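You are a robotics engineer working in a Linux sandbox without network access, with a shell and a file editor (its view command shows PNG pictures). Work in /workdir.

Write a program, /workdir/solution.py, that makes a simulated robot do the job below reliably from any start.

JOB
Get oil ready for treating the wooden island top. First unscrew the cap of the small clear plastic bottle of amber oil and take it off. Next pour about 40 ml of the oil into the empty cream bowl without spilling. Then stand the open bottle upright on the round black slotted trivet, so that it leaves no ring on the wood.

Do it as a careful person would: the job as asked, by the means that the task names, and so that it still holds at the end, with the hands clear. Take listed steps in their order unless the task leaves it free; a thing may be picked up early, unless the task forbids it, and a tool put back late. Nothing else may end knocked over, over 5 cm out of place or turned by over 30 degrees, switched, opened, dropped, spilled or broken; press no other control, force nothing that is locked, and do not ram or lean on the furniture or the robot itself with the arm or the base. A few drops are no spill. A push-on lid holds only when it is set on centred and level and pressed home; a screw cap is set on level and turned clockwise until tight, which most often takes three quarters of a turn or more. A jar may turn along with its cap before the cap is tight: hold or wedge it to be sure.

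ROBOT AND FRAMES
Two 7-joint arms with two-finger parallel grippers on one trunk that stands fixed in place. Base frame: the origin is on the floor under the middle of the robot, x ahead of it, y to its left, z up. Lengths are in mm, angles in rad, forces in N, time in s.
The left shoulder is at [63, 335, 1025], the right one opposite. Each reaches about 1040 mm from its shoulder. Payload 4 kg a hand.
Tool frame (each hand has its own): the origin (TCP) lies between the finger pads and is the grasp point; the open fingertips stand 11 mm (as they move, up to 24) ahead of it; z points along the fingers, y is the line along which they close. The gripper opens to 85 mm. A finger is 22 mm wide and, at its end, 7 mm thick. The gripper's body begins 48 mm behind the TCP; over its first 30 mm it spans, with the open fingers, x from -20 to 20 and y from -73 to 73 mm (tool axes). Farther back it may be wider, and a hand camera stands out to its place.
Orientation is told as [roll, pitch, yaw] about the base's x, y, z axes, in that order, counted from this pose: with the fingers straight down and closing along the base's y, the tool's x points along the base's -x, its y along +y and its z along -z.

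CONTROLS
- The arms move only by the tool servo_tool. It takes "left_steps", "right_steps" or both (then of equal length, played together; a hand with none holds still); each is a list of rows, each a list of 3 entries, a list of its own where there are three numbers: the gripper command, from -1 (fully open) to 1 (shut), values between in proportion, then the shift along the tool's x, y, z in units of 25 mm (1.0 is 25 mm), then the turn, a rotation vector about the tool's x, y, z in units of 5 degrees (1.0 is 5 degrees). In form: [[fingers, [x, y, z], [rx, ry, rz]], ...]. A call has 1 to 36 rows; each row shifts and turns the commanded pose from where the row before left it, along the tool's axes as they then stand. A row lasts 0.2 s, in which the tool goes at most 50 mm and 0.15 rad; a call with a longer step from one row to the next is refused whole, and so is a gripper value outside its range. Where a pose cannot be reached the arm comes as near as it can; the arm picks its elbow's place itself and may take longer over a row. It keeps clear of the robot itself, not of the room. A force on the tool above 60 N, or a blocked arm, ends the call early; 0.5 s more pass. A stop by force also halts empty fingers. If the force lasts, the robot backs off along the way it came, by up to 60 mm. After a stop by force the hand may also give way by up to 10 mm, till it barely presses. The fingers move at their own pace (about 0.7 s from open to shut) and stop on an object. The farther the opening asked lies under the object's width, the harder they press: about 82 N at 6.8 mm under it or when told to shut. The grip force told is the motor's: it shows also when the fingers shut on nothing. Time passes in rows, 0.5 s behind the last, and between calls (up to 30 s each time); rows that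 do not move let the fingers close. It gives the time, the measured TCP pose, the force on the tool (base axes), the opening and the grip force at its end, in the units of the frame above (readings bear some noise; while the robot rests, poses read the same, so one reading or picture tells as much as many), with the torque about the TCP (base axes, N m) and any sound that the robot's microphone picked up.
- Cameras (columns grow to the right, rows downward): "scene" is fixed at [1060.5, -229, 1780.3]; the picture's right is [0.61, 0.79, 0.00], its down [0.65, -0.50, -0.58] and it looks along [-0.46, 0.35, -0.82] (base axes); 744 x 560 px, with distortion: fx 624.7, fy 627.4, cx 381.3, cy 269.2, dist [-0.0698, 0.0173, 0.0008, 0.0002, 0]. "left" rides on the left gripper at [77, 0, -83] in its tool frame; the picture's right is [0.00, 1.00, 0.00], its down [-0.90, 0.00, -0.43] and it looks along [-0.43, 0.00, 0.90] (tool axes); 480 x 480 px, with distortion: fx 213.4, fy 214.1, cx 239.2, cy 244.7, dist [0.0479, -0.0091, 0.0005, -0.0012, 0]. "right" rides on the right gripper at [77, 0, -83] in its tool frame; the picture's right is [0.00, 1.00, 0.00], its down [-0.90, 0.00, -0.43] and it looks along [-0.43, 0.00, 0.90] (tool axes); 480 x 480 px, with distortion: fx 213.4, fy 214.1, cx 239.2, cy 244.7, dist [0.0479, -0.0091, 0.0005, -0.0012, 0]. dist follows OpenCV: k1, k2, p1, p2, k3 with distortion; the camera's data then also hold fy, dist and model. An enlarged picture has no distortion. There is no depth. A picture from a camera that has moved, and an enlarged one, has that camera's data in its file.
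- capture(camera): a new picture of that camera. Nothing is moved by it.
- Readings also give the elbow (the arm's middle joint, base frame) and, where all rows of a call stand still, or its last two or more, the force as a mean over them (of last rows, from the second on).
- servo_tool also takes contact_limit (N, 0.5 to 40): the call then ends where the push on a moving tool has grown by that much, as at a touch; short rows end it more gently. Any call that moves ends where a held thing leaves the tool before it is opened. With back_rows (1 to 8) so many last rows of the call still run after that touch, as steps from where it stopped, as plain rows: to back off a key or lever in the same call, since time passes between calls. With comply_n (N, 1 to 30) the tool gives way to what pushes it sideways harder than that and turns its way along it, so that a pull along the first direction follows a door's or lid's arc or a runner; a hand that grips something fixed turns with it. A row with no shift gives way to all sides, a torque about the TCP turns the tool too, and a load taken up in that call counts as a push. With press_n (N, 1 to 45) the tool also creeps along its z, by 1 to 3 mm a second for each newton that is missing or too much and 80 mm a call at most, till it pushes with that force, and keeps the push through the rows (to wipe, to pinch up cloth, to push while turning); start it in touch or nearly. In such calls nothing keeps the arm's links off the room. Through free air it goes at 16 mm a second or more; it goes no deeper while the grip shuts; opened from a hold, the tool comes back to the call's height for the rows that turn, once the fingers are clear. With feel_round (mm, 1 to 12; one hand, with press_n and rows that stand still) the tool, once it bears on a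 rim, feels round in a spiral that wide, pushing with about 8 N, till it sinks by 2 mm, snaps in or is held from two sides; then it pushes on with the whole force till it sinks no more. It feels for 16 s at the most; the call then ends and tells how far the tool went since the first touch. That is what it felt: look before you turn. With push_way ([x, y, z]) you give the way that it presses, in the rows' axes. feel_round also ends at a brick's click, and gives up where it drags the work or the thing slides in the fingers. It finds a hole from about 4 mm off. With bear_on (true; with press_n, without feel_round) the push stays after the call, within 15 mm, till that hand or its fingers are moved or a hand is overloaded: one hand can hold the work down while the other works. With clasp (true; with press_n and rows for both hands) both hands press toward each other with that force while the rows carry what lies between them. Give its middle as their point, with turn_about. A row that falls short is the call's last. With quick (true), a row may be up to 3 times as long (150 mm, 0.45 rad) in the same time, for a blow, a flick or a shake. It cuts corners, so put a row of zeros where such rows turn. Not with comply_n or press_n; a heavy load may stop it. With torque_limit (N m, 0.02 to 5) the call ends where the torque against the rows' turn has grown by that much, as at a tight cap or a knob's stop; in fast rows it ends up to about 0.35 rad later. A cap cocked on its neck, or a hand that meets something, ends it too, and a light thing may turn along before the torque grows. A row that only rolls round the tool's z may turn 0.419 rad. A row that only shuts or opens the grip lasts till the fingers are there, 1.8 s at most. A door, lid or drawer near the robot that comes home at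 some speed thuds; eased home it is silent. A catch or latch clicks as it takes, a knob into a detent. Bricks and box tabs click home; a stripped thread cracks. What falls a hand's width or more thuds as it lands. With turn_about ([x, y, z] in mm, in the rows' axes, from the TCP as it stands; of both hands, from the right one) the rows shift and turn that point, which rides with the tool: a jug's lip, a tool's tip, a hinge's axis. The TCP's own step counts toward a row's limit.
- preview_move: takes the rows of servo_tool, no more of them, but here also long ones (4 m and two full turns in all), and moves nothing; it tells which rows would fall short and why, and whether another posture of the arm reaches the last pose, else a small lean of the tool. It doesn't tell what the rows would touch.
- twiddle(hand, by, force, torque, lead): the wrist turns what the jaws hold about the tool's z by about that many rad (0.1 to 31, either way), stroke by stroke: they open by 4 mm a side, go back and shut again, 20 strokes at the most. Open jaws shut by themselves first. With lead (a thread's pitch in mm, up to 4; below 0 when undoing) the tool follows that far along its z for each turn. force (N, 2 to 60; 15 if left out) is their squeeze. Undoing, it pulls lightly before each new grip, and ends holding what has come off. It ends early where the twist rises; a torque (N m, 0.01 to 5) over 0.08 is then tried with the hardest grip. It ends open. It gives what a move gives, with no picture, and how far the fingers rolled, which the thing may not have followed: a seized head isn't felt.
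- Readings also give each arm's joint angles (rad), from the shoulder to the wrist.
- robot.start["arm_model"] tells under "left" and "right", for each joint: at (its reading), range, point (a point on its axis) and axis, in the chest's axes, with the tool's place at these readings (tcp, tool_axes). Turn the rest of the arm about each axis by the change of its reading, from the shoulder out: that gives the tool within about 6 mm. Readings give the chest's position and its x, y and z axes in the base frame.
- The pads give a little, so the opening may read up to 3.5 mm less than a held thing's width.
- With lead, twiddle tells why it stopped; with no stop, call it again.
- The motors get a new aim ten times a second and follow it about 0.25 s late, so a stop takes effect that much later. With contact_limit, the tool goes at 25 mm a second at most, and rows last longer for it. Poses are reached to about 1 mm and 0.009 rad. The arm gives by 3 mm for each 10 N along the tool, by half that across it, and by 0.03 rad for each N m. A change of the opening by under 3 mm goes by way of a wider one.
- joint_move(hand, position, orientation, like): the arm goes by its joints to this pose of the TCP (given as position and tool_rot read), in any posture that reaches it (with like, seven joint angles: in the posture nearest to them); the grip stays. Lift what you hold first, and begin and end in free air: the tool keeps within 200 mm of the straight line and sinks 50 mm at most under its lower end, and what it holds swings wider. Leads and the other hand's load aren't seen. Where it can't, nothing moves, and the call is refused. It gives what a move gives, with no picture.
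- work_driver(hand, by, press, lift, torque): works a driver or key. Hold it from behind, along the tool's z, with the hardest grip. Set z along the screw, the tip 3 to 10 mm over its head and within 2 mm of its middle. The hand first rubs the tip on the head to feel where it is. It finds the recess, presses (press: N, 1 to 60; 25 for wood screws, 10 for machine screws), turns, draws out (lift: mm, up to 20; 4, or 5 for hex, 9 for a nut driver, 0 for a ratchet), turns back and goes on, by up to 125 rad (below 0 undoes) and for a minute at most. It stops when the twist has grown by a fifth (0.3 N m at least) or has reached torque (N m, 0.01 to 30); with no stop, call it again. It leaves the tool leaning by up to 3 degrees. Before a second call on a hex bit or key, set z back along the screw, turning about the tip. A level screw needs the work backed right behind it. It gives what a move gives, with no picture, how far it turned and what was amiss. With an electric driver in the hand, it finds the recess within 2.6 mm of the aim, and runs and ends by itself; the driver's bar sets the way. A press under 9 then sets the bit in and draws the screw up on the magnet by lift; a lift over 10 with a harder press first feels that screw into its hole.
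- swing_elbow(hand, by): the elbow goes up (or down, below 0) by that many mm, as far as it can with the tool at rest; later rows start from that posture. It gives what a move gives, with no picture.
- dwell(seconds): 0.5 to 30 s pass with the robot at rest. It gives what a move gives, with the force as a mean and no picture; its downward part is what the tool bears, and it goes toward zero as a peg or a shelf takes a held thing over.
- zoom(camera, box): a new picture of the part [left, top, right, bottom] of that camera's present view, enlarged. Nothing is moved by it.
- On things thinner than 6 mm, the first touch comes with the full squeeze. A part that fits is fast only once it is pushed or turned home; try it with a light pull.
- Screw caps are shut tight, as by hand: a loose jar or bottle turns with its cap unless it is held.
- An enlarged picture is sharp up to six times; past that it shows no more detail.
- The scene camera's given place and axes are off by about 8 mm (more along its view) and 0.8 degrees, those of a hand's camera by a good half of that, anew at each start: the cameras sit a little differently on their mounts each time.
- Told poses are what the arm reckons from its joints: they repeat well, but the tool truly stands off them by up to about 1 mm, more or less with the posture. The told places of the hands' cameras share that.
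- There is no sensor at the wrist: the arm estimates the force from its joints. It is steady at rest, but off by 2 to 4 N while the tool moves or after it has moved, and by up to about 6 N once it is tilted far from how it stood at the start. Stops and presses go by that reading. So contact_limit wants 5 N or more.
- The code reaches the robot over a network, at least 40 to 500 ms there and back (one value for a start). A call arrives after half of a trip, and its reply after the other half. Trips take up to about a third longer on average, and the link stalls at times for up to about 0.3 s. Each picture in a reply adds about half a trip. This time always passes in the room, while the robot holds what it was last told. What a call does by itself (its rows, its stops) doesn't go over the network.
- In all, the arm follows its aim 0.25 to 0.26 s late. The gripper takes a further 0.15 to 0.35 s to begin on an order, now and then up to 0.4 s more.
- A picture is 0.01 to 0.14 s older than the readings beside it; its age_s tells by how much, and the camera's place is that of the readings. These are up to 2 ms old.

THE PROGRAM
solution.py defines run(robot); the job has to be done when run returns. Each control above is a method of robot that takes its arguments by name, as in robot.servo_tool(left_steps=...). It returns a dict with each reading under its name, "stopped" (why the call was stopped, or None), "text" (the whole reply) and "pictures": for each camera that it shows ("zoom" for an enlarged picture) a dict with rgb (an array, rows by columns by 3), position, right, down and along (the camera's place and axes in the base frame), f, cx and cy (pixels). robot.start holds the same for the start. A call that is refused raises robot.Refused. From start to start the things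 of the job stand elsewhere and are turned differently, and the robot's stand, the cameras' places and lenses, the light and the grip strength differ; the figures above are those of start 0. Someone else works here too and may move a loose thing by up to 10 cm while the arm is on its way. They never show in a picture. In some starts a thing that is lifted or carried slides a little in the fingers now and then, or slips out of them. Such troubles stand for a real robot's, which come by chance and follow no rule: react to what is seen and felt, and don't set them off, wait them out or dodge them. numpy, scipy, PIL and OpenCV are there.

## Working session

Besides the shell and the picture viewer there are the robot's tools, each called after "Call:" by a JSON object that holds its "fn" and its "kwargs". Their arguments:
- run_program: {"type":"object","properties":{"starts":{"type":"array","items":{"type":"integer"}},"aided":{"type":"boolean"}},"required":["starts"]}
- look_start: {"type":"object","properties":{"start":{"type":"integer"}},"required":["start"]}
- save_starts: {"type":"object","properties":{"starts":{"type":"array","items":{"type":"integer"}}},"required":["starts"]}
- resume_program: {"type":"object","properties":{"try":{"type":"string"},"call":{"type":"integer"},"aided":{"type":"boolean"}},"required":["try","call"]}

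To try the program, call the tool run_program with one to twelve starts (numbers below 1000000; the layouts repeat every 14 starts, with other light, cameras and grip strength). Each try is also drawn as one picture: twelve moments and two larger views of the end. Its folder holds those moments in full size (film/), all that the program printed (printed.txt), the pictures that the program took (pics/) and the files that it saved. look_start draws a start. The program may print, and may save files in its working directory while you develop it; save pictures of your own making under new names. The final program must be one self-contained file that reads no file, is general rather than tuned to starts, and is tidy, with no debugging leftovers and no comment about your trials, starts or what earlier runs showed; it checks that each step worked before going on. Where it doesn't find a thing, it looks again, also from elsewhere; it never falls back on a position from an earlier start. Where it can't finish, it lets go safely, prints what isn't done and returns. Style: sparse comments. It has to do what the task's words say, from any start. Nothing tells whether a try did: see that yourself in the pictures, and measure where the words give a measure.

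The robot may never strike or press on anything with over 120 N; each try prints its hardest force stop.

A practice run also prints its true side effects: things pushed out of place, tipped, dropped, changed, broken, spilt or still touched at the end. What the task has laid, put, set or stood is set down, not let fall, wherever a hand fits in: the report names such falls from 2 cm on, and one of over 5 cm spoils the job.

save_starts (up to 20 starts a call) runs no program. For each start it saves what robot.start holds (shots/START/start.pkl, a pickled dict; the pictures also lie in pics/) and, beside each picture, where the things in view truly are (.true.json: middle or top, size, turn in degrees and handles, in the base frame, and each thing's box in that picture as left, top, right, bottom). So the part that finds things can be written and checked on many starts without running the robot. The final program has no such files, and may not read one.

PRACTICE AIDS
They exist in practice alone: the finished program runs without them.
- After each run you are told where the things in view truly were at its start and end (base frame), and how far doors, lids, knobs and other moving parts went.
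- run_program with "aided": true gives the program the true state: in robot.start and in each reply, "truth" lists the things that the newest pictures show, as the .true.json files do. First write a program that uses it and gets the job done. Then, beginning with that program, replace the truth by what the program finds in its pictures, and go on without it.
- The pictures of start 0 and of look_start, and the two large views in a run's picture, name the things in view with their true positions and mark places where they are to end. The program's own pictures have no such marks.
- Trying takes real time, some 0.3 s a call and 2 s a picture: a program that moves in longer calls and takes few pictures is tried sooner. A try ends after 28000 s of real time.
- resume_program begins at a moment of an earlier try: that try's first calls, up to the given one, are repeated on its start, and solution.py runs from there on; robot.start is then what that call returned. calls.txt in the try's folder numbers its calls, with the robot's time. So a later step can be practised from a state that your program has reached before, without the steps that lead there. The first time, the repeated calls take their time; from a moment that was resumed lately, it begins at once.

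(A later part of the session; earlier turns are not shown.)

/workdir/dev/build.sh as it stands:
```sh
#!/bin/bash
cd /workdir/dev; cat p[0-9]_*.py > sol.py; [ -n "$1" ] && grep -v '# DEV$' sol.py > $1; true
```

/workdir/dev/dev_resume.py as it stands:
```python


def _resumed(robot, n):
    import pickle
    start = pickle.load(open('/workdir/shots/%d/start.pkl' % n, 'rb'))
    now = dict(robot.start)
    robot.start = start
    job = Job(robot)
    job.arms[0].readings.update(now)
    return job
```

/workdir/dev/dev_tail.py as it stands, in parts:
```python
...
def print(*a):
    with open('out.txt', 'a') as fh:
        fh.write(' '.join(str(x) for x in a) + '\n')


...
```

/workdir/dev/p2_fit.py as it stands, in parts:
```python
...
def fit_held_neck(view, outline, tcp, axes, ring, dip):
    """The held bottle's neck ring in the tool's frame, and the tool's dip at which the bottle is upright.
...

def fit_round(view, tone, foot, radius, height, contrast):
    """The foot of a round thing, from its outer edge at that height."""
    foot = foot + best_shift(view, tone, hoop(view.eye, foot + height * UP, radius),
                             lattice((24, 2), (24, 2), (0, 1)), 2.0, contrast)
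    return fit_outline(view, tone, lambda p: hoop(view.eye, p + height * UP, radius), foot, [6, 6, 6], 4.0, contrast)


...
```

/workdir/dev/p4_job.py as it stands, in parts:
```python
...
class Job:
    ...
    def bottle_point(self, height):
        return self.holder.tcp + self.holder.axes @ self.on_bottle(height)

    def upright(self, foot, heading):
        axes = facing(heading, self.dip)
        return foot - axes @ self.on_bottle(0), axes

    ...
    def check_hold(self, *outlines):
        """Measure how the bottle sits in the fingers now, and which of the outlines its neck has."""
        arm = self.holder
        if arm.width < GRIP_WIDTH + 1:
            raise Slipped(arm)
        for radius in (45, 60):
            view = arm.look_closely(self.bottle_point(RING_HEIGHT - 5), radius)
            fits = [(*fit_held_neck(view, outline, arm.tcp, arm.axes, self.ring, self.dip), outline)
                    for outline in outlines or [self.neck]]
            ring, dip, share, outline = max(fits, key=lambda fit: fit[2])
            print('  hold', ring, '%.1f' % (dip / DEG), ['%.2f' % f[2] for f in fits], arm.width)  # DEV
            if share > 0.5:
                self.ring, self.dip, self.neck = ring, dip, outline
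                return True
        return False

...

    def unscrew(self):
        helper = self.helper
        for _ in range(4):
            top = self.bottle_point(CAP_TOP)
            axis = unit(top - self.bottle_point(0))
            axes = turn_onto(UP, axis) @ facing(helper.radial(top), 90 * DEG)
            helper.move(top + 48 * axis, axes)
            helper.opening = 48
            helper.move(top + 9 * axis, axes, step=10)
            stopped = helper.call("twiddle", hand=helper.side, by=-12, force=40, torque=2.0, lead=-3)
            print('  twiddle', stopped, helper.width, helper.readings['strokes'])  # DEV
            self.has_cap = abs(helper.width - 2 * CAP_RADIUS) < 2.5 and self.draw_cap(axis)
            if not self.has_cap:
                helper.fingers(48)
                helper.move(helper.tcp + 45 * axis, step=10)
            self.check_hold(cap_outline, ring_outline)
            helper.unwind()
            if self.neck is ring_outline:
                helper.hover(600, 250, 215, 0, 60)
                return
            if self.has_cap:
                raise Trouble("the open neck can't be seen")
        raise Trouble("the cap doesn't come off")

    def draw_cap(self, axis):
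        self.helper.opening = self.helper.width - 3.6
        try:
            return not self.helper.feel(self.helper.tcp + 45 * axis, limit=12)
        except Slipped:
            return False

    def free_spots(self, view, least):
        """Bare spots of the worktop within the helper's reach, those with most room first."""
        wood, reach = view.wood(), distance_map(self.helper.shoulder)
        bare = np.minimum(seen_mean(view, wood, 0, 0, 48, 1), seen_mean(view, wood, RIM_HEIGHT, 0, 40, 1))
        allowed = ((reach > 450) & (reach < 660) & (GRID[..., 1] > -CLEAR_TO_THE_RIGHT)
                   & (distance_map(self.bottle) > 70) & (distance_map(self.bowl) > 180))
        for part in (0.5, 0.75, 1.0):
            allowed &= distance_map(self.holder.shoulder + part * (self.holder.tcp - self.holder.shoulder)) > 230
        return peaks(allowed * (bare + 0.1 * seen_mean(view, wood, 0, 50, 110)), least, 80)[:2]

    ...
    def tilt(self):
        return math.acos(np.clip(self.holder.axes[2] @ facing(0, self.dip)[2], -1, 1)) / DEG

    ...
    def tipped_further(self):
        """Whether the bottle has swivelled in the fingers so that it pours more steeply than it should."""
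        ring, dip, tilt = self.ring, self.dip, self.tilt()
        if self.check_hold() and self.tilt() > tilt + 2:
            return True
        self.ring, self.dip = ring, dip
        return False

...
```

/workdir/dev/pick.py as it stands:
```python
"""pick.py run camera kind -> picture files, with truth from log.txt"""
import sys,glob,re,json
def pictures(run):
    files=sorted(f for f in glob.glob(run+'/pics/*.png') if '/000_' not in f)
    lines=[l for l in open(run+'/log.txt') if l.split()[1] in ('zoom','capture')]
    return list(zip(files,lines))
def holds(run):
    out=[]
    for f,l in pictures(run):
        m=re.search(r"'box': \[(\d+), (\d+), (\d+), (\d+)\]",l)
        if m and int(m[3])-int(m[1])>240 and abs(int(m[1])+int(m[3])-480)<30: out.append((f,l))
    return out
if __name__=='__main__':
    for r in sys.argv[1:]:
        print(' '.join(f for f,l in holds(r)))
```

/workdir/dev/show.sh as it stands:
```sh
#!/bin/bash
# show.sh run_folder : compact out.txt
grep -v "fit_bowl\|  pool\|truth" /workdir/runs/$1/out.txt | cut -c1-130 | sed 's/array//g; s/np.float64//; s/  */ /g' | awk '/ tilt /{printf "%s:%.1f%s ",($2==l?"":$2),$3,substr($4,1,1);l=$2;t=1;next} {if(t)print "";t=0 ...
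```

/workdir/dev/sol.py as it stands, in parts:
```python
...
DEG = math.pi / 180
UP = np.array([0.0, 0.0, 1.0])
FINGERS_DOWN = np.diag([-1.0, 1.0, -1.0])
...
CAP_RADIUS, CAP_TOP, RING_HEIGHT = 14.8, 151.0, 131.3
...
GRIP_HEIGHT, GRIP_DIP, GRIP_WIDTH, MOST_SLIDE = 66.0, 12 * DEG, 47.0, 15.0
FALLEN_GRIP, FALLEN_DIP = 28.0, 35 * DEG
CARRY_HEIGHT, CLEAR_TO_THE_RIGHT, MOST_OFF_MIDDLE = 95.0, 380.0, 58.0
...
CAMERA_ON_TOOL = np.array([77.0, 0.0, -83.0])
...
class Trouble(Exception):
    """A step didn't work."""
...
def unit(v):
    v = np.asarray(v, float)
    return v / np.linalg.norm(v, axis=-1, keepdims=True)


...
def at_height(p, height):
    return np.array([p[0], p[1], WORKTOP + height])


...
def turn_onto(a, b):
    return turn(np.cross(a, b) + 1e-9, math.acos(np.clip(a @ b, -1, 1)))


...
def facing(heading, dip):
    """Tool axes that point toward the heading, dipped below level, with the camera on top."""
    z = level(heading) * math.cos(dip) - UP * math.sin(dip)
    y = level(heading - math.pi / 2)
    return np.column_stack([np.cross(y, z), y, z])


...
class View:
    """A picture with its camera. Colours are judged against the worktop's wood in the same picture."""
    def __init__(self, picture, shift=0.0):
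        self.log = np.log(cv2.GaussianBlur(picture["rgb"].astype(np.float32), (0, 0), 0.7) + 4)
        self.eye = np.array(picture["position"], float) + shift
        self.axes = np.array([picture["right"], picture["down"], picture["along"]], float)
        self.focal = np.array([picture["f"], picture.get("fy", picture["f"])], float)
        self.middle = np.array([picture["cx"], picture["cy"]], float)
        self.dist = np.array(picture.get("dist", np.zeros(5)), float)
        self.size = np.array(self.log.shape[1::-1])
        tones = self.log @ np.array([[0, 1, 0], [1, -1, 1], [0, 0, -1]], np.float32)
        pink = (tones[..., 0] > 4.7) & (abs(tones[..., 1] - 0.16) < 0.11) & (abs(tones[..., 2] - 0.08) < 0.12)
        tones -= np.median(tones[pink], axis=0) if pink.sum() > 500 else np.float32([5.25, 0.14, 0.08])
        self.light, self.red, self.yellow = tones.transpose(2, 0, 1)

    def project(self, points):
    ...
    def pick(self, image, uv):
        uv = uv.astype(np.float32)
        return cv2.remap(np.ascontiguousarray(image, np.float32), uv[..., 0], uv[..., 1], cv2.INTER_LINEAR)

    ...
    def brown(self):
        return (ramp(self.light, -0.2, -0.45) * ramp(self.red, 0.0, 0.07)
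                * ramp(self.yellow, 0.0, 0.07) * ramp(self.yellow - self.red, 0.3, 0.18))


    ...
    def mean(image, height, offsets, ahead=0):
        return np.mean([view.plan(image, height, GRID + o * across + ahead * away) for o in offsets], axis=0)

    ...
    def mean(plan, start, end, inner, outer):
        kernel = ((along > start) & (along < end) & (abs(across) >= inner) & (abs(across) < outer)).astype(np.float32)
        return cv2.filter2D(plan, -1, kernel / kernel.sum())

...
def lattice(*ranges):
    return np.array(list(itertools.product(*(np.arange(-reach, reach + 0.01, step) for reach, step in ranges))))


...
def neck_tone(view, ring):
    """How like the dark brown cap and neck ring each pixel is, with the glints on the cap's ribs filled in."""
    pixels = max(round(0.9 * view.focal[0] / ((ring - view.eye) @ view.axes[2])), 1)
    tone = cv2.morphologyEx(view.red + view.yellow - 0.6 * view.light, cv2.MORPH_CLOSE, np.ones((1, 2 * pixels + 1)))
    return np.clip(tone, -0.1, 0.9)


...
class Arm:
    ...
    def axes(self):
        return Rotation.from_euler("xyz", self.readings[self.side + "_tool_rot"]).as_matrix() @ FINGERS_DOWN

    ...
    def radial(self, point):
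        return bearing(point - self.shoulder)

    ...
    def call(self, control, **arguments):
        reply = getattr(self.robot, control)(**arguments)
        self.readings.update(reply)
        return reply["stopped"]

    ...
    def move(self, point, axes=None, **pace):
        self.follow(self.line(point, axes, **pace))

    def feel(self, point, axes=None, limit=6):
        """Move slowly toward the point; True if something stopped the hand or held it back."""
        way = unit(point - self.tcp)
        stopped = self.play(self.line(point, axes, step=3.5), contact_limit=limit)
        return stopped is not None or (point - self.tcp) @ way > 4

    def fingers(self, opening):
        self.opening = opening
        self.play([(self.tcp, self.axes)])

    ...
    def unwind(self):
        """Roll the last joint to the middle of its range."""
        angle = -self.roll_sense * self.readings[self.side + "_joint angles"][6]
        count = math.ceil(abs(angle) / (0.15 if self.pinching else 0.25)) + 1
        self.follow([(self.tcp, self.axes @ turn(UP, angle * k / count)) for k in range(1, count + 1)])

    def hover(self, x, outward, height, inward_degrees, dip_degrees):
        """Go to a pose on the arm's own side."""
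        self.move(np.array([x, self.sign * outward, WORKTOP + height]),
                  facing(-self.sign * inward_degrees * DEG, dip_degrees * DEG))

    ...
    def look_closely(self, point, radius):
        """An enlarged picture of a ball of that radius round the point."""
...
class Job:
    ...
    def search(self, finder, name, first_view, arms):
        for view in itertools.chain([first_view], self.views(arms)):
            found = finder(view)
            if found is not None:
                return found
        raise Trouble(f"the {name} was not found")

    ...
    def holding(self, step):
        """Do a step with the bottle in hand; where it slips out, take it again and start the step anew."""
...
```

```bash
cd /workdir/dev; cat > t_brown.py <<'E'
import sys, json, re, glob, numpy as np, multiprocessing
from PIL import Image
from sol import *
import pick
np.set_printoptions(precision=2, suppress=True, linewidth=170)
def load(p):
    d=json.load(open(p[:-4]+'.json')); d['rgb']=np.array(Image.open(p).convert('RGB')); return d
def cap_share(view, ring, axis):
    side = unit(np.cross(axis, view.eye - ring))
    uv = view.project(ring + 12 * axis + lattice((11, 1), (4, 1)) @ [side, axis])[None]
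    return view.pick(view.brown(), uv).mean(), np.mean(view.pick(neck_tone(view, ring), uv) > 0.45), np.median(view.pick(neck_tone(view, ring), uv))
def one(run):
    try: out=open(run+'/out.txt').read()
    except: return []
    m=re.search(r'holder (\w+)',out)
    if not m: return []
    side=m.group(1)
    errs=[np.array([float(x) for x in m.split(',')]) for m in re.findall(r'array\(\[([^\]]*)\]',[l for l in out.split('\n') if l.startswith('holder')][0])]
    if len(errs)<2: return []
    err=errs[0 if side=='left' else 1]
    p0=load(run+'/pics/000_%s.png'%side); C=np.array([p0['right'],p0['down'],p0['along']])@FINGERS_DOWN
    holds=[l for l in out.split('\n') if l.startswith('  hold')]
    pics=[f for f,l in pick.holds(run) if side in l]
    res=[]
    if len(holds)!=len(pics): return []
    opened=0
    for k in range(len(holds)):
        now=[float(x) for x in re.findall(r'-?\d+\.?\d*',holds[k].split("['")[0])]
        if holds[k].count("'")==4 or opened: opened+=1
        if opened>3: break
        p=load(pics[k]); axes=np.array([p['right'],p['down'],p['along']]).T@C
        tcp=np.array(p['position'])-axes@CAMERA_ON_TOOL
        res.append((opened,pics[k][14:],*cap_share(View(p,axes@err),tcp+axes@np.array(now[:3]),axes@facing(0,now[3]*DEG)[2])))
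    return res
if __name__=='__main__':
    R=sum(multiprocessing.Pool().map(one,sorted(glob.glob('/workdir/runs/01[5-9]_*')+glob.glob('/workdir/runs/02[01]_*')+glob.glob('/workdir/runs/032_*'))),[])
    for o in range(4):
        A=np.array([r[2:] for r in R if r[0]==o]); print(o,len(A)); print(np.percentile(A,[0,2,10,50,90,98,100],axis=0).T)
    print(sorted([r for r in R if r[0]==0],key=lambda r:r[2])[:4]); print(sorted([r for r in R if r[0]>0],key=lambda r:-r[2])[:4])
E
python3 t_brown.py | sed 's/np.float32//g; s/np.float64//g'
```

```text
0 63
[[0.53 0.72 0.84 0.95 0.99 1.   1.  ]
 [0.84 0.85 0.91 0.99 1.   1.   1.  ]
 [0.73 0.75 0.9  0.9  0.9  0.9  0.9 ]]
1 20
[[ 0.    0.    0.    0.    0.01  0.01  0.01]
 [ 0.    0.    0.    0.    0.02  0.02  0.02]
 [-0.1  -0.09 -0.05  0.    0.04  0.06  0.06]]
2 20
[[ 0.    0.    0.    0.05  0.18  0.2   0.2 ]
 [ 0.    0.    0.    0.02  0.1   0.15  0.16]
 [-0.1  -0.1  -0.1   0.03  0.19  0.28  0.29]]
3 17
[[ 0.    0.    0.    0.08  0.18  0.22  0.23]
 [ 0.    0.    0.    0.03  0.16  0.19  0.19]
 [-0.1  -0.1  -0.1   0.04  0.27  0.28  0.29]]
[(0, '019_start103/pics/026_zoom.png', (0.53363806), (0.9710144927536232), (0.9)), (0, '019_start103/pics/024_zoom.png', (0.72005635), (0.9420289855072463), (0.9)), (0, '020_start117/pics/026_zoom.png', (0.7386904), (0.8357487922705314), (0.9)), (0, '020_start117/pics/024_zoom.png', (0.7712176), (0.8405797101449275), (0.9))]
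[(3, '015_start17/pics/057_zoom.png', (0.2281573), (0.18357487922705315), (0.278719)), (2, '015_start17/pics/040_zoom.png', (0.20478454), (0.1642512077294686), (0.2666944)), (3, '019_start101/pics/057_zoom.png', (0.19714193), (0.14009661835748793), (0.28586596)), (2, '019_start101/pics/039_zoom.png', (0.18586163), (0.11594202898550725), (0.28612316))]
```

```bash
cd /workdir/dev; python3 - <<'E'
s=open('p2_fit.py').read()
s=s.replace('''def fit_round(view''','''def shows_cap(view, ring, axis):
    """Whether the place just above the neck ring is as dark a brown as the cap."""
    points = ring + 12 * axis + lattice((11, 1), (4, 1)) @ [unit(np.cross(axis, view.eye - ring)), axis]
    return np.median(view.pick(neck_tone(view, ring), view.project(points[None]))) > 0.5


def fit_round(view''')
open('p2_fit.py','w').write(s)
s=open('p4_job.py').read()
s=s.replace('''        """Measure how the bottle sits in the fingers now, and which of the outlines its neck has."""''','''        """Measure how the bottle sits in the fingers now; False if its neck isn't seen clearly."""''')
s=s.replace('''            fits = [(*fit_held_neck(view, outline, arm.tcp, arm.axes, self.ring, self.dip), outline)
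                    for outline in outlines or [self.neck]]
            ring, dip, share, outline = max(fits, key=lambda fit: fit[2])
''','''            fits = [fit_held_neck(view, outline, arm.tcp, arm.axes, self.ring, self.dip)
                    for outline in outlines or [self.neck]]
            ring, dip, share = max(fits, key=lambda fit: fit[2])
''')
s=s.replace("self.ring, self.dip, self.neck = ring, dip, outline","self.ring, self.dip = ring, dip")
old=s[s.index("    def unscrew(self):"):s.index("    def free_spots(")]
new='''    def unscrew(self):
        helper = self.helper
        for _ in range(4):
            top, axis = self.bottle_point(CAP_TOP), self.bottle_axis()
            axes = turn_onto(UP, axis) @ facing(helper.radial(top), 90 * DEG)
            helper.move(top + 48 * axis, axes)
            helper.opening = 48
            helper.move(top + 9 * axis, axes, step=10)
            stopped = helper.call("twiddle", hand=helper.side, by=-12, force=40, torque=2.0, lead=-3)
            print('  twiddle', stopped, helper.width, helper.readings['strokes'])  # DEV
            self.has_cap = self.draw_cap(axis)
            if not self.has_cap:
                helper.fingers(48)
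                helper.move(helper.tcp + 45 * axis, step=10)
            self.check_hold(cap_outline, ring_outline)
            if self.has_cap or not self.cap_is_on():
                self.neck = ring_outline
            helper.unwind()
            if self.neck is ring_outline:
                helper.hover(600, 250, 215, 0, 60)
                return
        raise Trouble("the cap doesn't come off")

    def draw_cap(self, axis):
        """Draw the cap off the neck; False unless it comes along freely."""
        helper = self.helper
        if abs(helper.width - 2 * CAP_RADIUS) > 2.5:
            return False
        helper.opening = helper.width - 3.6
        try:
            return not helper.feel(helper.tcp + 45 * axis, limit=12) and helper.width > helper.opening + 1
        except Slipped:
            return False

    def cap_is_on(self):
        ring = self.bottle_point(RING_HEIGHT)
        return shows_cap(self.holder.look_closely(ring, 45), ring, self.bottle_axis())

'''
s=s.replace(old,new)
s=s.replace('''    def upright(self, foot, heading):''','''    def bottle_axis(self):
        return self.holder.axes @ facing(0, self.dip)[2]

    def upright(self, foot, heading):''')
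s=s.replace("return math.acos(np.clip(self.holder.axes[2] @ facing(0, self.dip)[2], -1, 1)) / DEG","return math.acos(np.clip(self.bottle_axis()[2], -1, 1)) / DEG")
s=s.replace('''            stopped = helper.call("twiddle", hand=helper.side, by=-12, force=40, torque=2.0, lead=-3)
            print('  twiddle', stopped, helper.width, helper.readings['strokes'])  # DEV''','''            helper.call("twiddle", hand=helper.side, by=-12, force=40, torque=2.0, lead=-3)
            print('  twiddle', helper.readings['stopped'], helper.width, helper.readings['strokes'])  # DEV''')
open('p4_job.py','w').write(s)
E
cat > ../solution.py <<'E'
import numpy as np
def show(r):
    print({k: r[k] for k in ('time','right_position','right_tool_rot','right_width','right_force','right_grip_force','stopped')})
    print([(o['name'], o.get('top', o.get('centre')), o.get('tilt')) for o in r.get('truth') or [] if o['name'] in ('block oil bottle', 'lid')])
def run(robot):
    show(robot.start); print(robot.start['text'][-150:])
    r = robot.capture(camera='right'); print([(o['name'], o.get('top', o.get('centre')), o.get('tilt')) for o in r.get('truth') or [] if o['name'] in ('block oil bottle', 'lid')])
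E
grep -h twiddle ../runs/0[12]*/out.txt ../runs/03*/out.txt | awk '{$NF="";$(NF-1)="";print}' | sort | uniq -c; grep -h twiddle ../runs/0[12]*/out.txt ../runs/03*/out.txt | awk '{print $NF}' | sort | uniq -c; for d in ../runs/022_* ../runs/038_*; do awk '/twiddle/{printf "%.0f ", $2-p} {p=$2}' $d/calls.txt; done
```

```text
     95 twiddle it has come off its thread and is still held  
      1 twiddle it has come off its thread and is still held 28.9  
      2 twiddle it has come off its thread and is still held 29.1  
      1 twiddle it has come off its thread and is still held 29.6  
      1 twiddle it turns too hard, or the strokes slip, at about 0.02 N m 12.7  
      1 -0.035
      1 -5.76
      3 -5.934
      1 2
     94 3
27 27 27 27 27 28 27 27 27 27 28 28 27 27 27 28 27 27 27 27 56 27 28 27 
```

Call:
{"fn": "resume_program", "kwargs": {"try": "038_start151", "call": 39, "aided": true}}

```text
start 151: the program ran to its end; ended at 93 s after 1 calls; force stops 0; side effects: block oil is still touched; picture: runs/042_start151/film.png
truly, at the start (base frame, mm): block oil bottle middle [634.0, -63.0, 989.0], turned 89.0 degrees; prep bowl middle [916.0, 249.0, 949.0], turned 163.0 degrees; trivet top [789.0, -28.0, 933.0], turned 83.0 degrees; lid middle [634.0, -63.0, 1058.0], turned 89.0 degrees
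truly, at the end (base frame, mm): block oil bottle middle [799.0, 425.0, 1089.0], turned 133.0 degrees; prep bowl middle [916.0, 249.0, 949.0], turned 163.0 degrees; trivet top [789.0, -28.0, 933.0], turned 83.0 degrees; lid middle [713.0, -195.0, 923.0], turned -90.0 degrees; trivet middle [789.0, -28.0, 924.0], turned 83.0 degrees; wooden spoon middle [745.0, -430.0, 923.0], turned 92.0 degrees; gadget drawer middle [806.0, 96.0, 769.0], slid to 0.0 (shut 0.0, open 470.0); cloth drawer middle [810.0, -532.0, 770.0], slid to 0.0 (shut 0.0, open 470.0); kitchen scale middle [965.0, -500.0, 924.0], turned 90.0 degrees; egg middle [1079.0, -9.0, 943.0], turned -132.0 degrees; egg bowl middle [1075.0, 10.0, 949.0], turned 0.0 degrees; kitchen scale tare button middle [1051.0, -445.0, 934.0], slid to -0.0 (shut 0.0, open 2.0); egg middle [1079.0, 34.0, 944.0], turned -160.0 degrees
truly, parts that move: gadget drawer slides from 0 (shut) to 470 (open) mm: 0 at the start, 0 to 0 on the way, 0 at the end; kitchen scale tare button slides from 0 (shut) to 2 (open) mm: -0 at the start, -0 to -0 on the way, -0 at the end; cloth drawer slides from 0 (shut) to 470 (open) mm: 0 at the start, 0 to 0 on the way, 0 at the end
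{'time': 93.0, 'right_position': [707.9, -196.7, 959.0], 'right_tool_rot': [0.005, -0.005, -2.929], 'right_width': 26.0, 'right_force': [0.7, 1.5, -1.7], 'right_grip_force': 0.0, 'stopped': 'stopped in row 2 (right hand): the held thing left the tool; the commanded pose is now the measured one'}
[('block oil bottle', [799.0, 425.0, 1089.0], 0), ('lid', [713.0, -195.0, 923.0], 0)]
, 0.0, 0.0], [0.0, 1.0, 0.0], [0.0, 0.0, 1.0]]
stopped in row 2 (right hand): the held thing left the tool; the commanded pose is now the measured one
[('block oil bottle', [799.0, 425.0, 1089.0], 0), ('lid', [713.0, -195.0, 923.0], 0)]
```

Call:
{"fn": "resume_program", "kwargs": {"try": "038_start151", "call": 38, "aided": true}}

```text
start 151: the program ran to its end; ended at 92 s after 1 calls; force stops 0; side effects: block oil is still touched; picture: runs/043_start151/film.png
truly, at the start (base frame, mm): block oil bottle middle [634.0, -63.0, 989.0], turned 89.0 degrees; prep bowl middle [916.0, 249.0, 949.0], turned 163.0 degrees; trivet top [789.0, -28.0, 933.0], turned 83.0 degrees; lid middle [634.0, -63.0, 1058.0], turned 89.0 degrees
truly, at the end (base frame, mm): block oil bottle middle [799.0, 425.0, 1089.0], turned 133.0 degrees; prep bowl middle [916.0, 249.0, 949.0], turned 163.0 degrees; trivet top [789.0, -28.0, 933.0], turned 83.0 degrees; lid middle [713.0, -195.0, 923.0], turned -90.0 degrees; trivet middle [789.0, -28.0, 924.0], turned 83.0 degrees; wooden spoon middle [745.0, -430.0, 923.0], turned 92.0 degrees; gadget drawer middle [806.0, 96.0, 769.0], slid to 0.0 (shut 0.0, open 470.0); cloth drawer middle [810.0, -532.0, 770.0], slid to 0.0 (shut 0.0, open 470.0); kitchen scale middle [965.0, -500.0, 924.0], turned 90.0 degrees; egg middle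 [1079.0, -9.0, 943.0], turned -132.0 degrees; egg bowl middle [1075.0, 10.0, 949.0], turned 0.0 degrees; kitchen scale tare button middle [1051.0, -445.0, 934.0], slid to -0.0 (shut 0.0, open 2.0); egg middle [1079.0, 34.0, 944.0], turned -160.0 degrees
truly, parts that move: gadget drawer slides from 0 (shut) to 470 (open) mm: 0 at the start, 0 to 0 on the way, 0 at the end; kitchen scale tare button slides from 0 (shut) to 2 (open) mm: -0 at the start, -0 to -0 on the way, -0 at the end; cloth drawer slides from 0 (shut) to 470 (open) mm: 0 at the start, 0 to 0 on the way, 0 at the end
{'time': 92.0, 'right_position': [708.0, -196.5, 958.4], 'right_tool_rot': [0.005, -0.007, -2.929], 'right_width': 26.0, 'right_force': [2.3, 0.8, -1.3], 'right_grip_force': 0.1, 'stopped': None}
[('block oil bottle', [799.0, 425.0, 1089.0], 0), ('lid', [713.0, -195.0, 923.0], 0)]
llow a turn about the tool's z of: [3.316, -3.142]
chest position: [0.1, -0.0, 1024.9]
chest axes: [[1.0, 0.0, 0.0], [0.0, 1.0, 0.0], [0.0, 0.0, 1.0]]
[('block oil bottle', [799.0, 425.0, 1089.0], 0), ('lid', [713.0, -195.0, 923.0], 0)]
```

```bash
cd /workdir/dev; grep -n -A8 "def draw_cap" final_a.py; cat capw.py; python3 capw.py 037; python3 capw.py 034; python3 capw.py 032;  cat x_cap5.py
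```

```text
818:    def draw_cap(self, axis):
819-        self.helper.opening = 24
820-        try:
821-            return not self.helper.feel(self.helper.tcp + 45 * axis, limit=12)
822-        except Slipped:
823-            return False
824-
825-    def free_spots(self, view, least):
826-        """Bare spots of the worktop within the helper's reach, those with most room first."""
import glob,re,sys
for f in sorted(glob.glob('/workdir/runs/%s_*/log.txt'%sys.argv[1])):
    L=open(f).read().split('\n'); k=[i for i,l in enumerate(L) if ' twiddle ' in l]
    if not k: continue
    side=L[k[-1]].split()[3]; ws=[]
    for l in L[k[-1]:]:
        w=l.split()
        if len(w)>3 and w[3]==side:
            m=float(re.search(r'w=([\d.]+)',l)[1])
            if m>40: break
            ws.append(m)
    print(f.split('/')[3],ws)
037_start15 [29.3, 29.3, 29.3, 29.3, 29.3, 29.3, 29.3, 29.3]
037_start22 [28.9, 28.9, 28.9, 28.9, 28.9, 28.9, 28.9, 28.9]
037_start26 [29.7, 29.7, 29.7, 29.7, 29.7, 29.7, 29.7, 29.7]
037_start34 [29.1, 29.1, 29.1, 29.1, 29.1, 29.1, 29.1, 29.1]
037_start37 [29.1, 29.1, 29.1, 29.1, 29.1, 29.1, 29.1, 29.1]
037_start48 [29.5, 29.5, 29.5, 29.2, 29.2, 29.2, 29.2, 29.2, 29.2, 29.2, 25.2, 25.2]
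034_start13 [29.1, 29.1, 28.8, 28.8, 28.8, 28.8, 25.2]
034_start2 [29.0, 29.0, 29.0, 29.0, 29.0, 29.0, 29.0, 29.0]
034_start5 [29.3, 29.3, 28.9, 28.9, 28.9, 28.9, 28.9, 28.9]
032_start105 [29.1, 29.1, 29.1, 29.1, 29.1, 29.1, 29.1, 29.1]
032_start108 [29.2, 29.6, 29.6, 29.6, 29.2, 29.6, 29.6, 29.2]
032_start128 [29.2, 29.6, 29.6, 29.2, 29.2, 29.2, 29.2, 29.2]
032_start129 [29.3, 29.3, 29.3, 29.3, 29.3, 29.3, 29.3, 29.3]
032_start135 [29.0, 29.0, 29.0, 29.0, 29.0, 29.0, 29.0, 29.0]
032_start142 [29.5, 29.5, 29.5, 29.5, 29.5, 29.5, 29.5, 29.5]
032_start42 [29.7, 29.7, 29.7, 29.7, 29.7, 29.7, 29.7, 29.7]


def run(robot):
    job = _resumed(robot, 13)
    arm = job.arms[1]
    arm.opening = 29.1 - 3.6
    spot = at_height([640, -48], 0)
    axes, leaning = facing(arm.radial(spot), 90 * DEG), facing(arm.radial(spot), 75 * DEG)
    def lid():
        t = [o for o in robot.capture(camera='right')['truth'] if o['name'] == 'lid']
        return (np.array(t[0]['centre']) - arm.tcp) @ arm.axes if t else None, arm.width, arm.readings['right_grip_force']
    print(lid())
    for k in range(8):
        try:
            arm.move(spot + 45 * UP, axes, step=20)
            print(k, 'down', lid())
            arm.move(spot + 135 * UP, leaning)
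            print(k, 'up', lid())
        except Slipped:
            print('slipped', lid()); return
np.set_printoptions(precision=1, suppress=True)
```

Call:
{"fn": "save_starts", "kwargs": {"starts": [156]}}

```text
shots/156: start.pkl, pics/000_scene.true.json, pics/000_right.true.json, pics/000_left.true.json
```

```bash
cd /workdir/dev; ./build.sh; cat > x_156.py <<'E'


def run(robot):
    job = _resumed(robot, 156)
    job.helper, job.holder = job.arms
    job.bottle, job.bowl, job.trivet = at_height([865, -81], 0), at_height([758, 234], 0), at_height([836, -236], 0)
    job.holder.opening, job.helper.opening = GRIP_WIDTH, 48
    job.ring = (RING_HEIGHT - GRIP_HEIGHT) * facing(0, GRIP_DIP)[2]
    helper, axis = job.helper, job.bottle_axis()
    print('draw', job.draw_cap(axis))
    helper.fingers(48)
    helper.move(helper.tcp + 45 * axis, step=10)
    job.check_hold(cap_outline, ring_outline)
    print('cap on', job.cap_is_on())
    helper.unwind()
    job.unscrew()
    print('after', job.has_cap, job.cap_is_on())
    job.holding(job.open_bottle)
    job.holding(job.pour)
    job.holding(job.stand_on_trivet)
    print('done', job.poured)
E
cat sol.py dev_resume.py x_156.py dev_tail.py > ../solution.py
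```

```text
(no output)
```

Call:
{"fn": "resume_program", "kwargs": {"try": "038_start156", "call": 25, "aided": true}}

```text
start 156: the program ran to its end; ended at 317 s after 94 calls; force stops 0; side effects: none; picture: runs/045_start156/film.png
truly, at the start (base frame, mm): block oil bottle middle [865.0, -81.0, 989.0], turned 175.0 degrees; prep bowl middle [758.0, 234.0, 949.0], turned 123.0 degrees; trivet top [836.0, -236.0, 933.0], turned -16.0 degrees
truly, at the end (base frame, mm): block oil bottle middle [838.0, -237.0, 1007.0], turned 4.0 degrees; prep bowl middle [758.0, 234.0, 949.0], turned 123.0 degrees; trivet top [836.0, -236.0, 933.0], turned -16.0 degrees; trivet middle [836.0, -236.0, 924.0], turned -16.0 degrees; wooden spoon middle [680.0, -399.0, 923.0], turned 92.0 degrees; kitchen scale middle [900.0, -469.0, 924.0], turned 90.0 degrees; egg middle [1014.0, 22.0, 943.0], turned -132.0 degrees; egg bowl middle [1010.0, 41.0, 949.0], turned 0.0 degrees; egg middle [1014.0, 65.0, 944.0], turned -160.0 degrees; kitchen scale tare button middle [986.0, -414.0, 934.0], slid to -0.0 (shut 0.0, open 2.0); turner middle [710.0, -621.0, 1063.0], turned 90.0 degrees; slotted spoon middle [689.0, -638.0, 1061.0], turned 97.0 degrees
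truly, parts that move: gadget drawer slides from 0 (shut) to 470 (open) mm: 0 at the start, 0 to 0 on the way, 0 at the end; kitchen scale tare button slides from 0 (shut) to 2 (open) mm: -0 at the start, -0 to -0 on the way, -0 at the end
```

```bash
cd /workdir/dev; cp final_b.py ../solution.py; ./show.sh 045_start156; sed -n 1,22p ../runs/045_start156/log.txt | cut -c1-250 | sed 's/q=\[[^]]*\]//'
```

```text
draw False
 hold [ 60.4 -0.9 -21.8] 12.2 ['0.60', '0.63'] 53.2
cap on True
 twiddle it turns too hard, or the strokes slip, at about 1.88 N m 42.8 5
 hold [ 56.9 -1.5 -26.7] 7.3 ['0.48', '0.60'] 55.9
 twiddle it has come off its thread and is still held 28.8 2
 hold [ 57.1 -1.5 -25.9] 5.9 ['0.27', '0.93'] 55.6
after True False
 hold [ 57.2 -1.4 -25.9] 6.0 ['0.89'] 55.6
 cap spot [692. 412. 915.] True [692.6 411.9 938.8]
 found cream bowl [756. 236. 915.]
 hold [ 57.4 -1.3 -26.1] 5.6 ['0.90'] 55.6
 hold [ 57. -0.8 -26.2] 5.8 ['0.94'] 55.6
 hold [ 57.2 -0.2 -26.1] 5.9 ['0.91'] 55.6
77.93:0.0F 
 hold [ 57.1 -0.1 -26.2] 5.8 ['0.76'] 55.6
80.34:0.0F 
 hold [ 57.2 -0.2 -26.2] 5.8 ['0.73'] 55.6
82.38:8.2T :13.7F :13.8F 
 hold [ 57.8 -0.5 -26.2] 5.7 ['0.72'] 55.6
84.59:21.6T :23.9T :23.6T :28.7T :29.3T :39.9F :40.1F 
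 POURED 40.07465962430519 ((40.404484522464614), np.False_)
 hold [ 57.4 -1. -25.8] 5.4 ['0.81'] 55.6
 found trivet [ 836. -232. 915.]
 fit_trivet [ 836.7 -234.6 913.3] 1.00
 hold [ 56.9 -0.8 -25.9] 5.5 ['0.78'] 55.6
 fit_trivet [ 836.8 -234.7 913. ] 0.64
 down True [ 0.8 -0.6 -0.4]
 fit_trivet [ 836.7 -234.6 913.3] 0.64
 standing [ 2.8 -1.7 -0.8] 0.74
done 40.07465962430519
1 servo_tool t=91.2 left [619.1, 53.3, 1166.9]  F=[1.0, -0.1, 0.4] w=47.5 None | []
2 servo_tool t=92.8 left [606.8, 60.7, 1209.1]  F=[2.4, 0.1, 1.2] w=47.5 None | []
3 zoom {'camera': 'right', 'box': [87, 42, 378, 333]} [('block oil bottle', [639.0, 35.0, 1081.0], 18), ('lid', [618.0, 45.0, 1150.0], 18)]
4 zoom {'camera': 'right', 'box': [60, 21, 397, 358]} [('block oil bottle', [639.0, 35.0, 1081.0], 18), ('lid', [618.0, 45.0, 1150.0], 18)]
5 servo_tool t=95.5 left [606.4, 60.3, 1209.1]  F=[1.7, 0.4, -0.2] w=47.5 None | []
6 servo_tool t=96.3 left [604.1, 52.5, 1199.5]  F=[3.0, 1.3, -0.5] w=47.5 None | []
7 servo_tool t=97.7 left [615.2, 47.7, 1161.5]  F=[1.4, 0.3, 1.1] w=47.5 None | []
8 twiddle t=154.8 left [608.1, 47.0, 1166.4]  F=[1.9, 0.8, -0.3] w=42.8 it turns too hard, or the strokes slip, at about 1.88 N m | []
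9 servo_tool t=156.0 left [608.1, 47.0, 1166.3]  F=[1.6, 0.6, 0.0] w=48.0 None | []
10 servo_tool t=157.6 left [595.8, 53.4, 1208.9]  F=[1.6, -0.6, -0.1] w=48.0 None | []
11 zoom {'camera': 'right', 'box': [70, 46, 389, 365]} [('block oil bottle', [631.0, 29.0, 1077.0], 17), ('lid', [616.0, 43.0, 1147.0], 17)]
12 zoom {'camera': 'right', 'box': [49, 29, 403, 384]} [('block oil bottle', [631.0, 29.0, 1077.0], 17), ('lid', [616.0, 43.0, 1147.0], 17)]
13 servo_tool t=159.3 left [594.9, 54.1, 1209.6]  F=[-0.1, 0.3, 0.9] w=48.0 None | []
14 servo_tool t=160.2 left [605.1, 53.1, 1196.6]  F=[1.6, 0.5, 0.4] w=48.0 None | []
15 servo_tool t=161.6 left [612.7, 46.0, 1159.1]  F=[2.3, -0.2, 0.6] w=48.0 None | []
16 twiddle t=172.5 left [613.6, 45.4, 1167.2]  F=[3.2, 1.6, -0.1] w=28.8 it has come off its thread and is still held | []
17 servo_tool t=175.7 left [603.6, 54.2, 1210.4]  F=[2.8, 0.4, 1.6] w=29.2 None | []
18 zoom {'camera': 'right', 'box': [57, 55, 396, 393]} [('block oil bottle', [630.0, 29.0, 1077.0], 16), ('lid', [604.0, 53.0, 1198.0], 17)]
19 servo_tool t=180.9 left [603.9, 54.2, 1211.8]  F=[2.3, -0.8, -0.2] w=29.2 None | []
20 servo_tool t=184.7 left [600.5, 250.5, 1130.4]  F=[2.1, -0.2, 1.0] w=29.2 None | []
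21 zoom {'camera': 'right', 'box': [51, 30, 401, 380]} [('block oil bottle', [630.0, 29.0, 1077.0], 16), ('lid', [608.0, 250.0, 1121.0], 30)]
22 servo_tool t=189.1 right [793.1, -280.2, 1086.7]  F=[2.0, -0.3, -2.5] w=55.6 None | []
```

View /workdir/runs/045_start156/film.png

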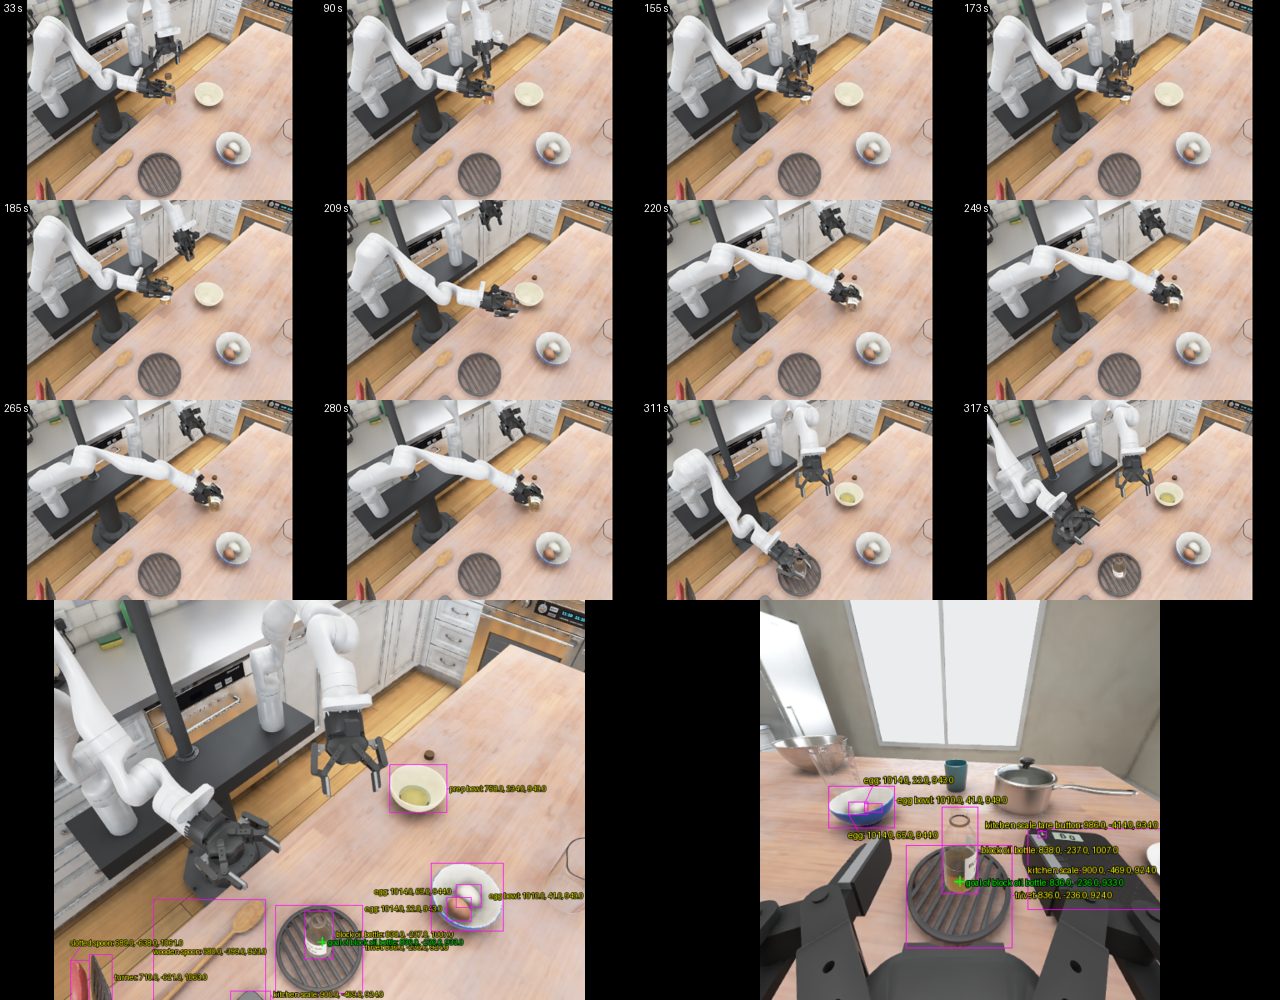

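```bash
cd /workdir/dev; python3 - <<'E'
s=open('p4_job.py').read()
old=s[s.index("    def unscrew(self):"):s.index("    def cap_is_on(")]
new='''    def unscrew(self):
        """Turn the cap off; where it stays on the neck, try a light pull before turning it further."""
        helper = self.helper
        for turning in (True, False) * 3:
            top, axis = self.bottle_point(CAP_TOP), self.bottle_axis()
            axes = turn_onto(UP, axis) @ facing(helper.radial(top), 90 * DEG)
            helper.move(top + 48 * axis, axes)
            helper.opening = 48
            helper.move(top + 9 * axis, axes, step=10)
            if turning:
                helper.call("twiddle", hand=helper.side, by=-12, force=40, torque=2.0, lead=-3)
                print('  twiddle', helper.readings['stopped'], helper.width, helper.readings['strokes'])  # DEV
                helper.opening = helper.width - CAP_SQUEEZE
            else:
                helper.fingers(2 * CAP_RADIUS - CAP_SQUEEZE - 0.5)
            self.has_cap = self.draw_cap(axis)
            if not self.has_cap:
                helper.fingers(48)
                helper.move(top + 54 * axis, step=10)
            self.check_hold(cap_outline, ring_outline)
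            if self.has_cap or not self.cap_is_on():
                self.neck = ring_outline
            helper.unwind()
            if self.neck is ring_outline:
                helper.hover(600, 250, 215, 0, 60)
                return
        raise Trouble("the cap doesn't come off")

    def draw_cap(self, axis):
        """Draw the cap off the neck; False unless it comes along freely."""
        helper = self.helper
        if abs(helper.width - 2 * CAP_RADIUS) > 2.5:
            return False
        try:
            return not helper.feel(helper.tcp + 45 * axis, limit=12) and helper.width > helper.opening + 1
        except Slipped:
            return False

'''
s=s.replace(old,new)
open('p4_job.py','w').write(s)
s=open('p0_head.py').read()
s=s.replace("FALLEN_GRIP, FALLEN_DIP = 28.0, 35 * DEG","FALLEN_GRIP, FALLEN_DIP, CAP_SQUEEZE = 28.0, 35 * DEG, 3.6")
open('p0_head.py','w').write(s)
s=open('x_156.py').read()
s=s[:s.index("    job.holding(job.open_bottle)")]
open('x_156.py','w').write(s)
E
./build.sh; cat sol.py dev_resume.py x_156.py dev_tail.py | sed 's/for turning in (True, False) \* 3/for turning in (False,)/' > ../solution.py
```

```text
(no output)
```

Call:
{"fn": "resume_program", "kwargs": {"try": "038_start156", "call": 25, "aided": true}}

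```text
start 156: the program ran to its end; ended at 108 s after 13 calls; force stops 0; side effects: block oil is still touched; block oil/cap is still touched; picture: runs/046_start156/film.png
truly, at the start (base frame, mm): block oil bottle middle [865.0, -81.0, 989.0], turned 175.0 degrees; prep bowl middle [758.0, 234.0, 949.0], turned 123.0 degrees; trivet top [836.0, -236.0, 933.0], turned -16.0 degrees
truly, at the end (base frame, mm): block oil bottle middle [639.0, 35.0, 1081.0], turned -68.0 degrees; prep bowl middle [758.0, 234.0, 949.0], turned 123.0 degrees; trivet top [836.0, -236.0, 933.0], turned -16.0 degrees; lid middle [605.0, 250.0, 1120.0], turned -56.0 degrees; trivet middle [836.0, -236.0, 924.0], turned -16.0 degrees; egg bowl middle [1010.0, 41.0, 949.0], turned 0.0 degrees; egg middle [1014.0, 22.0, 943.0], turned -132.0 degrees; egg middle [1014.0, 65.0, 944.0], turned -160.0 degrees; wooden spoon middle [680.0, -399.0, 923.0], turned 92.0 degrees
```

```bash
cd /workdir/dev; cp final_b.py ../solution.py; ./show.sh 046_start156; sed -n 1,22p ../runs/046_start156/log.txt | cut -c1-250 | sed 's/q=\[[^]]*\]//'
```

```text
draw False
 hold [ 60.5 -0.9 -21.8] 12.2 ['0.59', '0.63'] 53.2
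cap on True
 hold [ 60.6 -0.8 -22.2] 12.4 ['0.25', '0.93'] 53.2
after True False
1 servo_tool t=91.1 left [619.1, 53.3, 1166.9]  F=[0.9, 0.0, 0.3] w=47.5 None | []
2 servo_tool t=92.6 left [606.4, 60.4, 1209.0]  F=[2.2, 0.3, 0.7] w=47.5 None | []
3 zoom {'camera': 'right', 'box': [87, 42, 378, 333]} [('block oil bottle', [639.0, 35.0, 1081.0], 18), ('lid', [618.0, 45.0, 1150.0], 18)]
4 zoom {'camera': 'right', 'box': [60, 20, 397, 357]} [('block oil bottle', [639.0, 35.0, 1081.0], 18), ('lid', [618.0, 45.0, 1150.0], 18)]
5 servo_tool t=95.6 left [606.7, 60.5, 1209.6]  F=[1.5, 0.5, -0.7] w=47.5 None | []
6 servo_tool t=96.4 left [603.5, 52.6, 1199.5]  F=[2.7, 1.8, -0.6] w=47.5 None | []
7 servo_tool t=97.8 left [616.2, 47.5, 1161.2]  F=[0.8, 0.0, 1.8] w=47.5 None | []
8 servo_tool t=99.1 left [616.1, 47.2, 1161.3]  F=[0.5, -1.2, 1.3] w=29.2 None | []
9 servo_tool t=102.3 left [603.3, 54.0, 1204.9]  F=[2.0, 1.5, -0.7] w=29.2 None | []
10 zoom {'camera': 'right', 'box': [70, 46, 389, 365]} [('block oil bottle', [639.0, 35.0, 1081.0], 18), ('lid', [606.0, 53.0, 1193.0], 18)]
11 servo_tool t=104.0 left [603.1, 53.5, 1204.3]  F=[1.3, 1.3, -0.6] w=29.2 None | []
12 servo_tool t=107.8 left [599.2, 250.3, 1130.5]  F=[2.4, 0.8, 0.3] w=29.2 None | []
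13 zoom {'camera': 'right', 'box': [59, 19, 399, 358]} [('block oil bottle', [639.0, 35.0, 1081.0], 18), ('lid', [605.0, 251.0, 1120.0], 30)]
```

```bash
cd /workdir/dev; ./build.sh final_c.py; awk 'length>120' final_c.py; python3 - <<'E'
import ast,builtins
src=open('/workdir/dev/final_c.py').read(); t=ast.parse(src)
defs=[n.name for n in ast.walk(t) if isinstance(n,(ast.FunctionDef,ast.ClassDef))]
names={n.id for n in ast.walk(t) if isinstance(n,ast.Name) and isinstance(n.ctx,ast.Load)}|{n.attr for n in ast.walk(t) if isinstance(n,ast.Attribute)}
print('unused defs',[d for d in defs if d not in names])
st={n.id for n in ast.walk(t) if isinstance(n,ast.Name) and isinstance(n.ctx,ast.Store)}
print('unused vars',st-names)
args={a.arg for n in ast.walk(t) if isinstance(n,ast.arguments) for a in n.args+[x for x in (n.vararg,n.kwarg) if x]}
print('undefined',{n.id for n in ast.walk(t) if isinstance(n,ast.Name)}-st-set(defs)-args-set(dir(builtins)))
E
timeout 500 python3 kin.py | tail -3; cp final_c.py ../solution.py
```

```text
unused defs ['run']
unused vars {'_'}
undefined {'slip', 'cv2', 'np', 'trouble', 'further', 'itertools', 'Rotation', 'gaussian_filter1d', 'contextlib', 'math'}
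11 l [1.  0.6 1.  1. ] q2>-0.1 q4 1.1-2.4 q6 1.5 | r [0.6 0.3 0.4 2.7] q2>-0.3 q4 0.6-1.7 q6 1.7 
12 l [0.7 0.3 1.1 0.6] q2>-0.1 q4 1.1-2.3 q6 1.5 | r [0.6 0.3 0.7 2.7] q2>-0.3 q4 0.6-1.9 q6 1.7 
13 l [0.7 0.5 1.4 1. ] q2>-0.0 q4 1.4-2.4 q6 1.5 | r [0.6 0.4 0.4 2.7] q2>-0.3 q4 0.6-1.8 q6 1.7 
```

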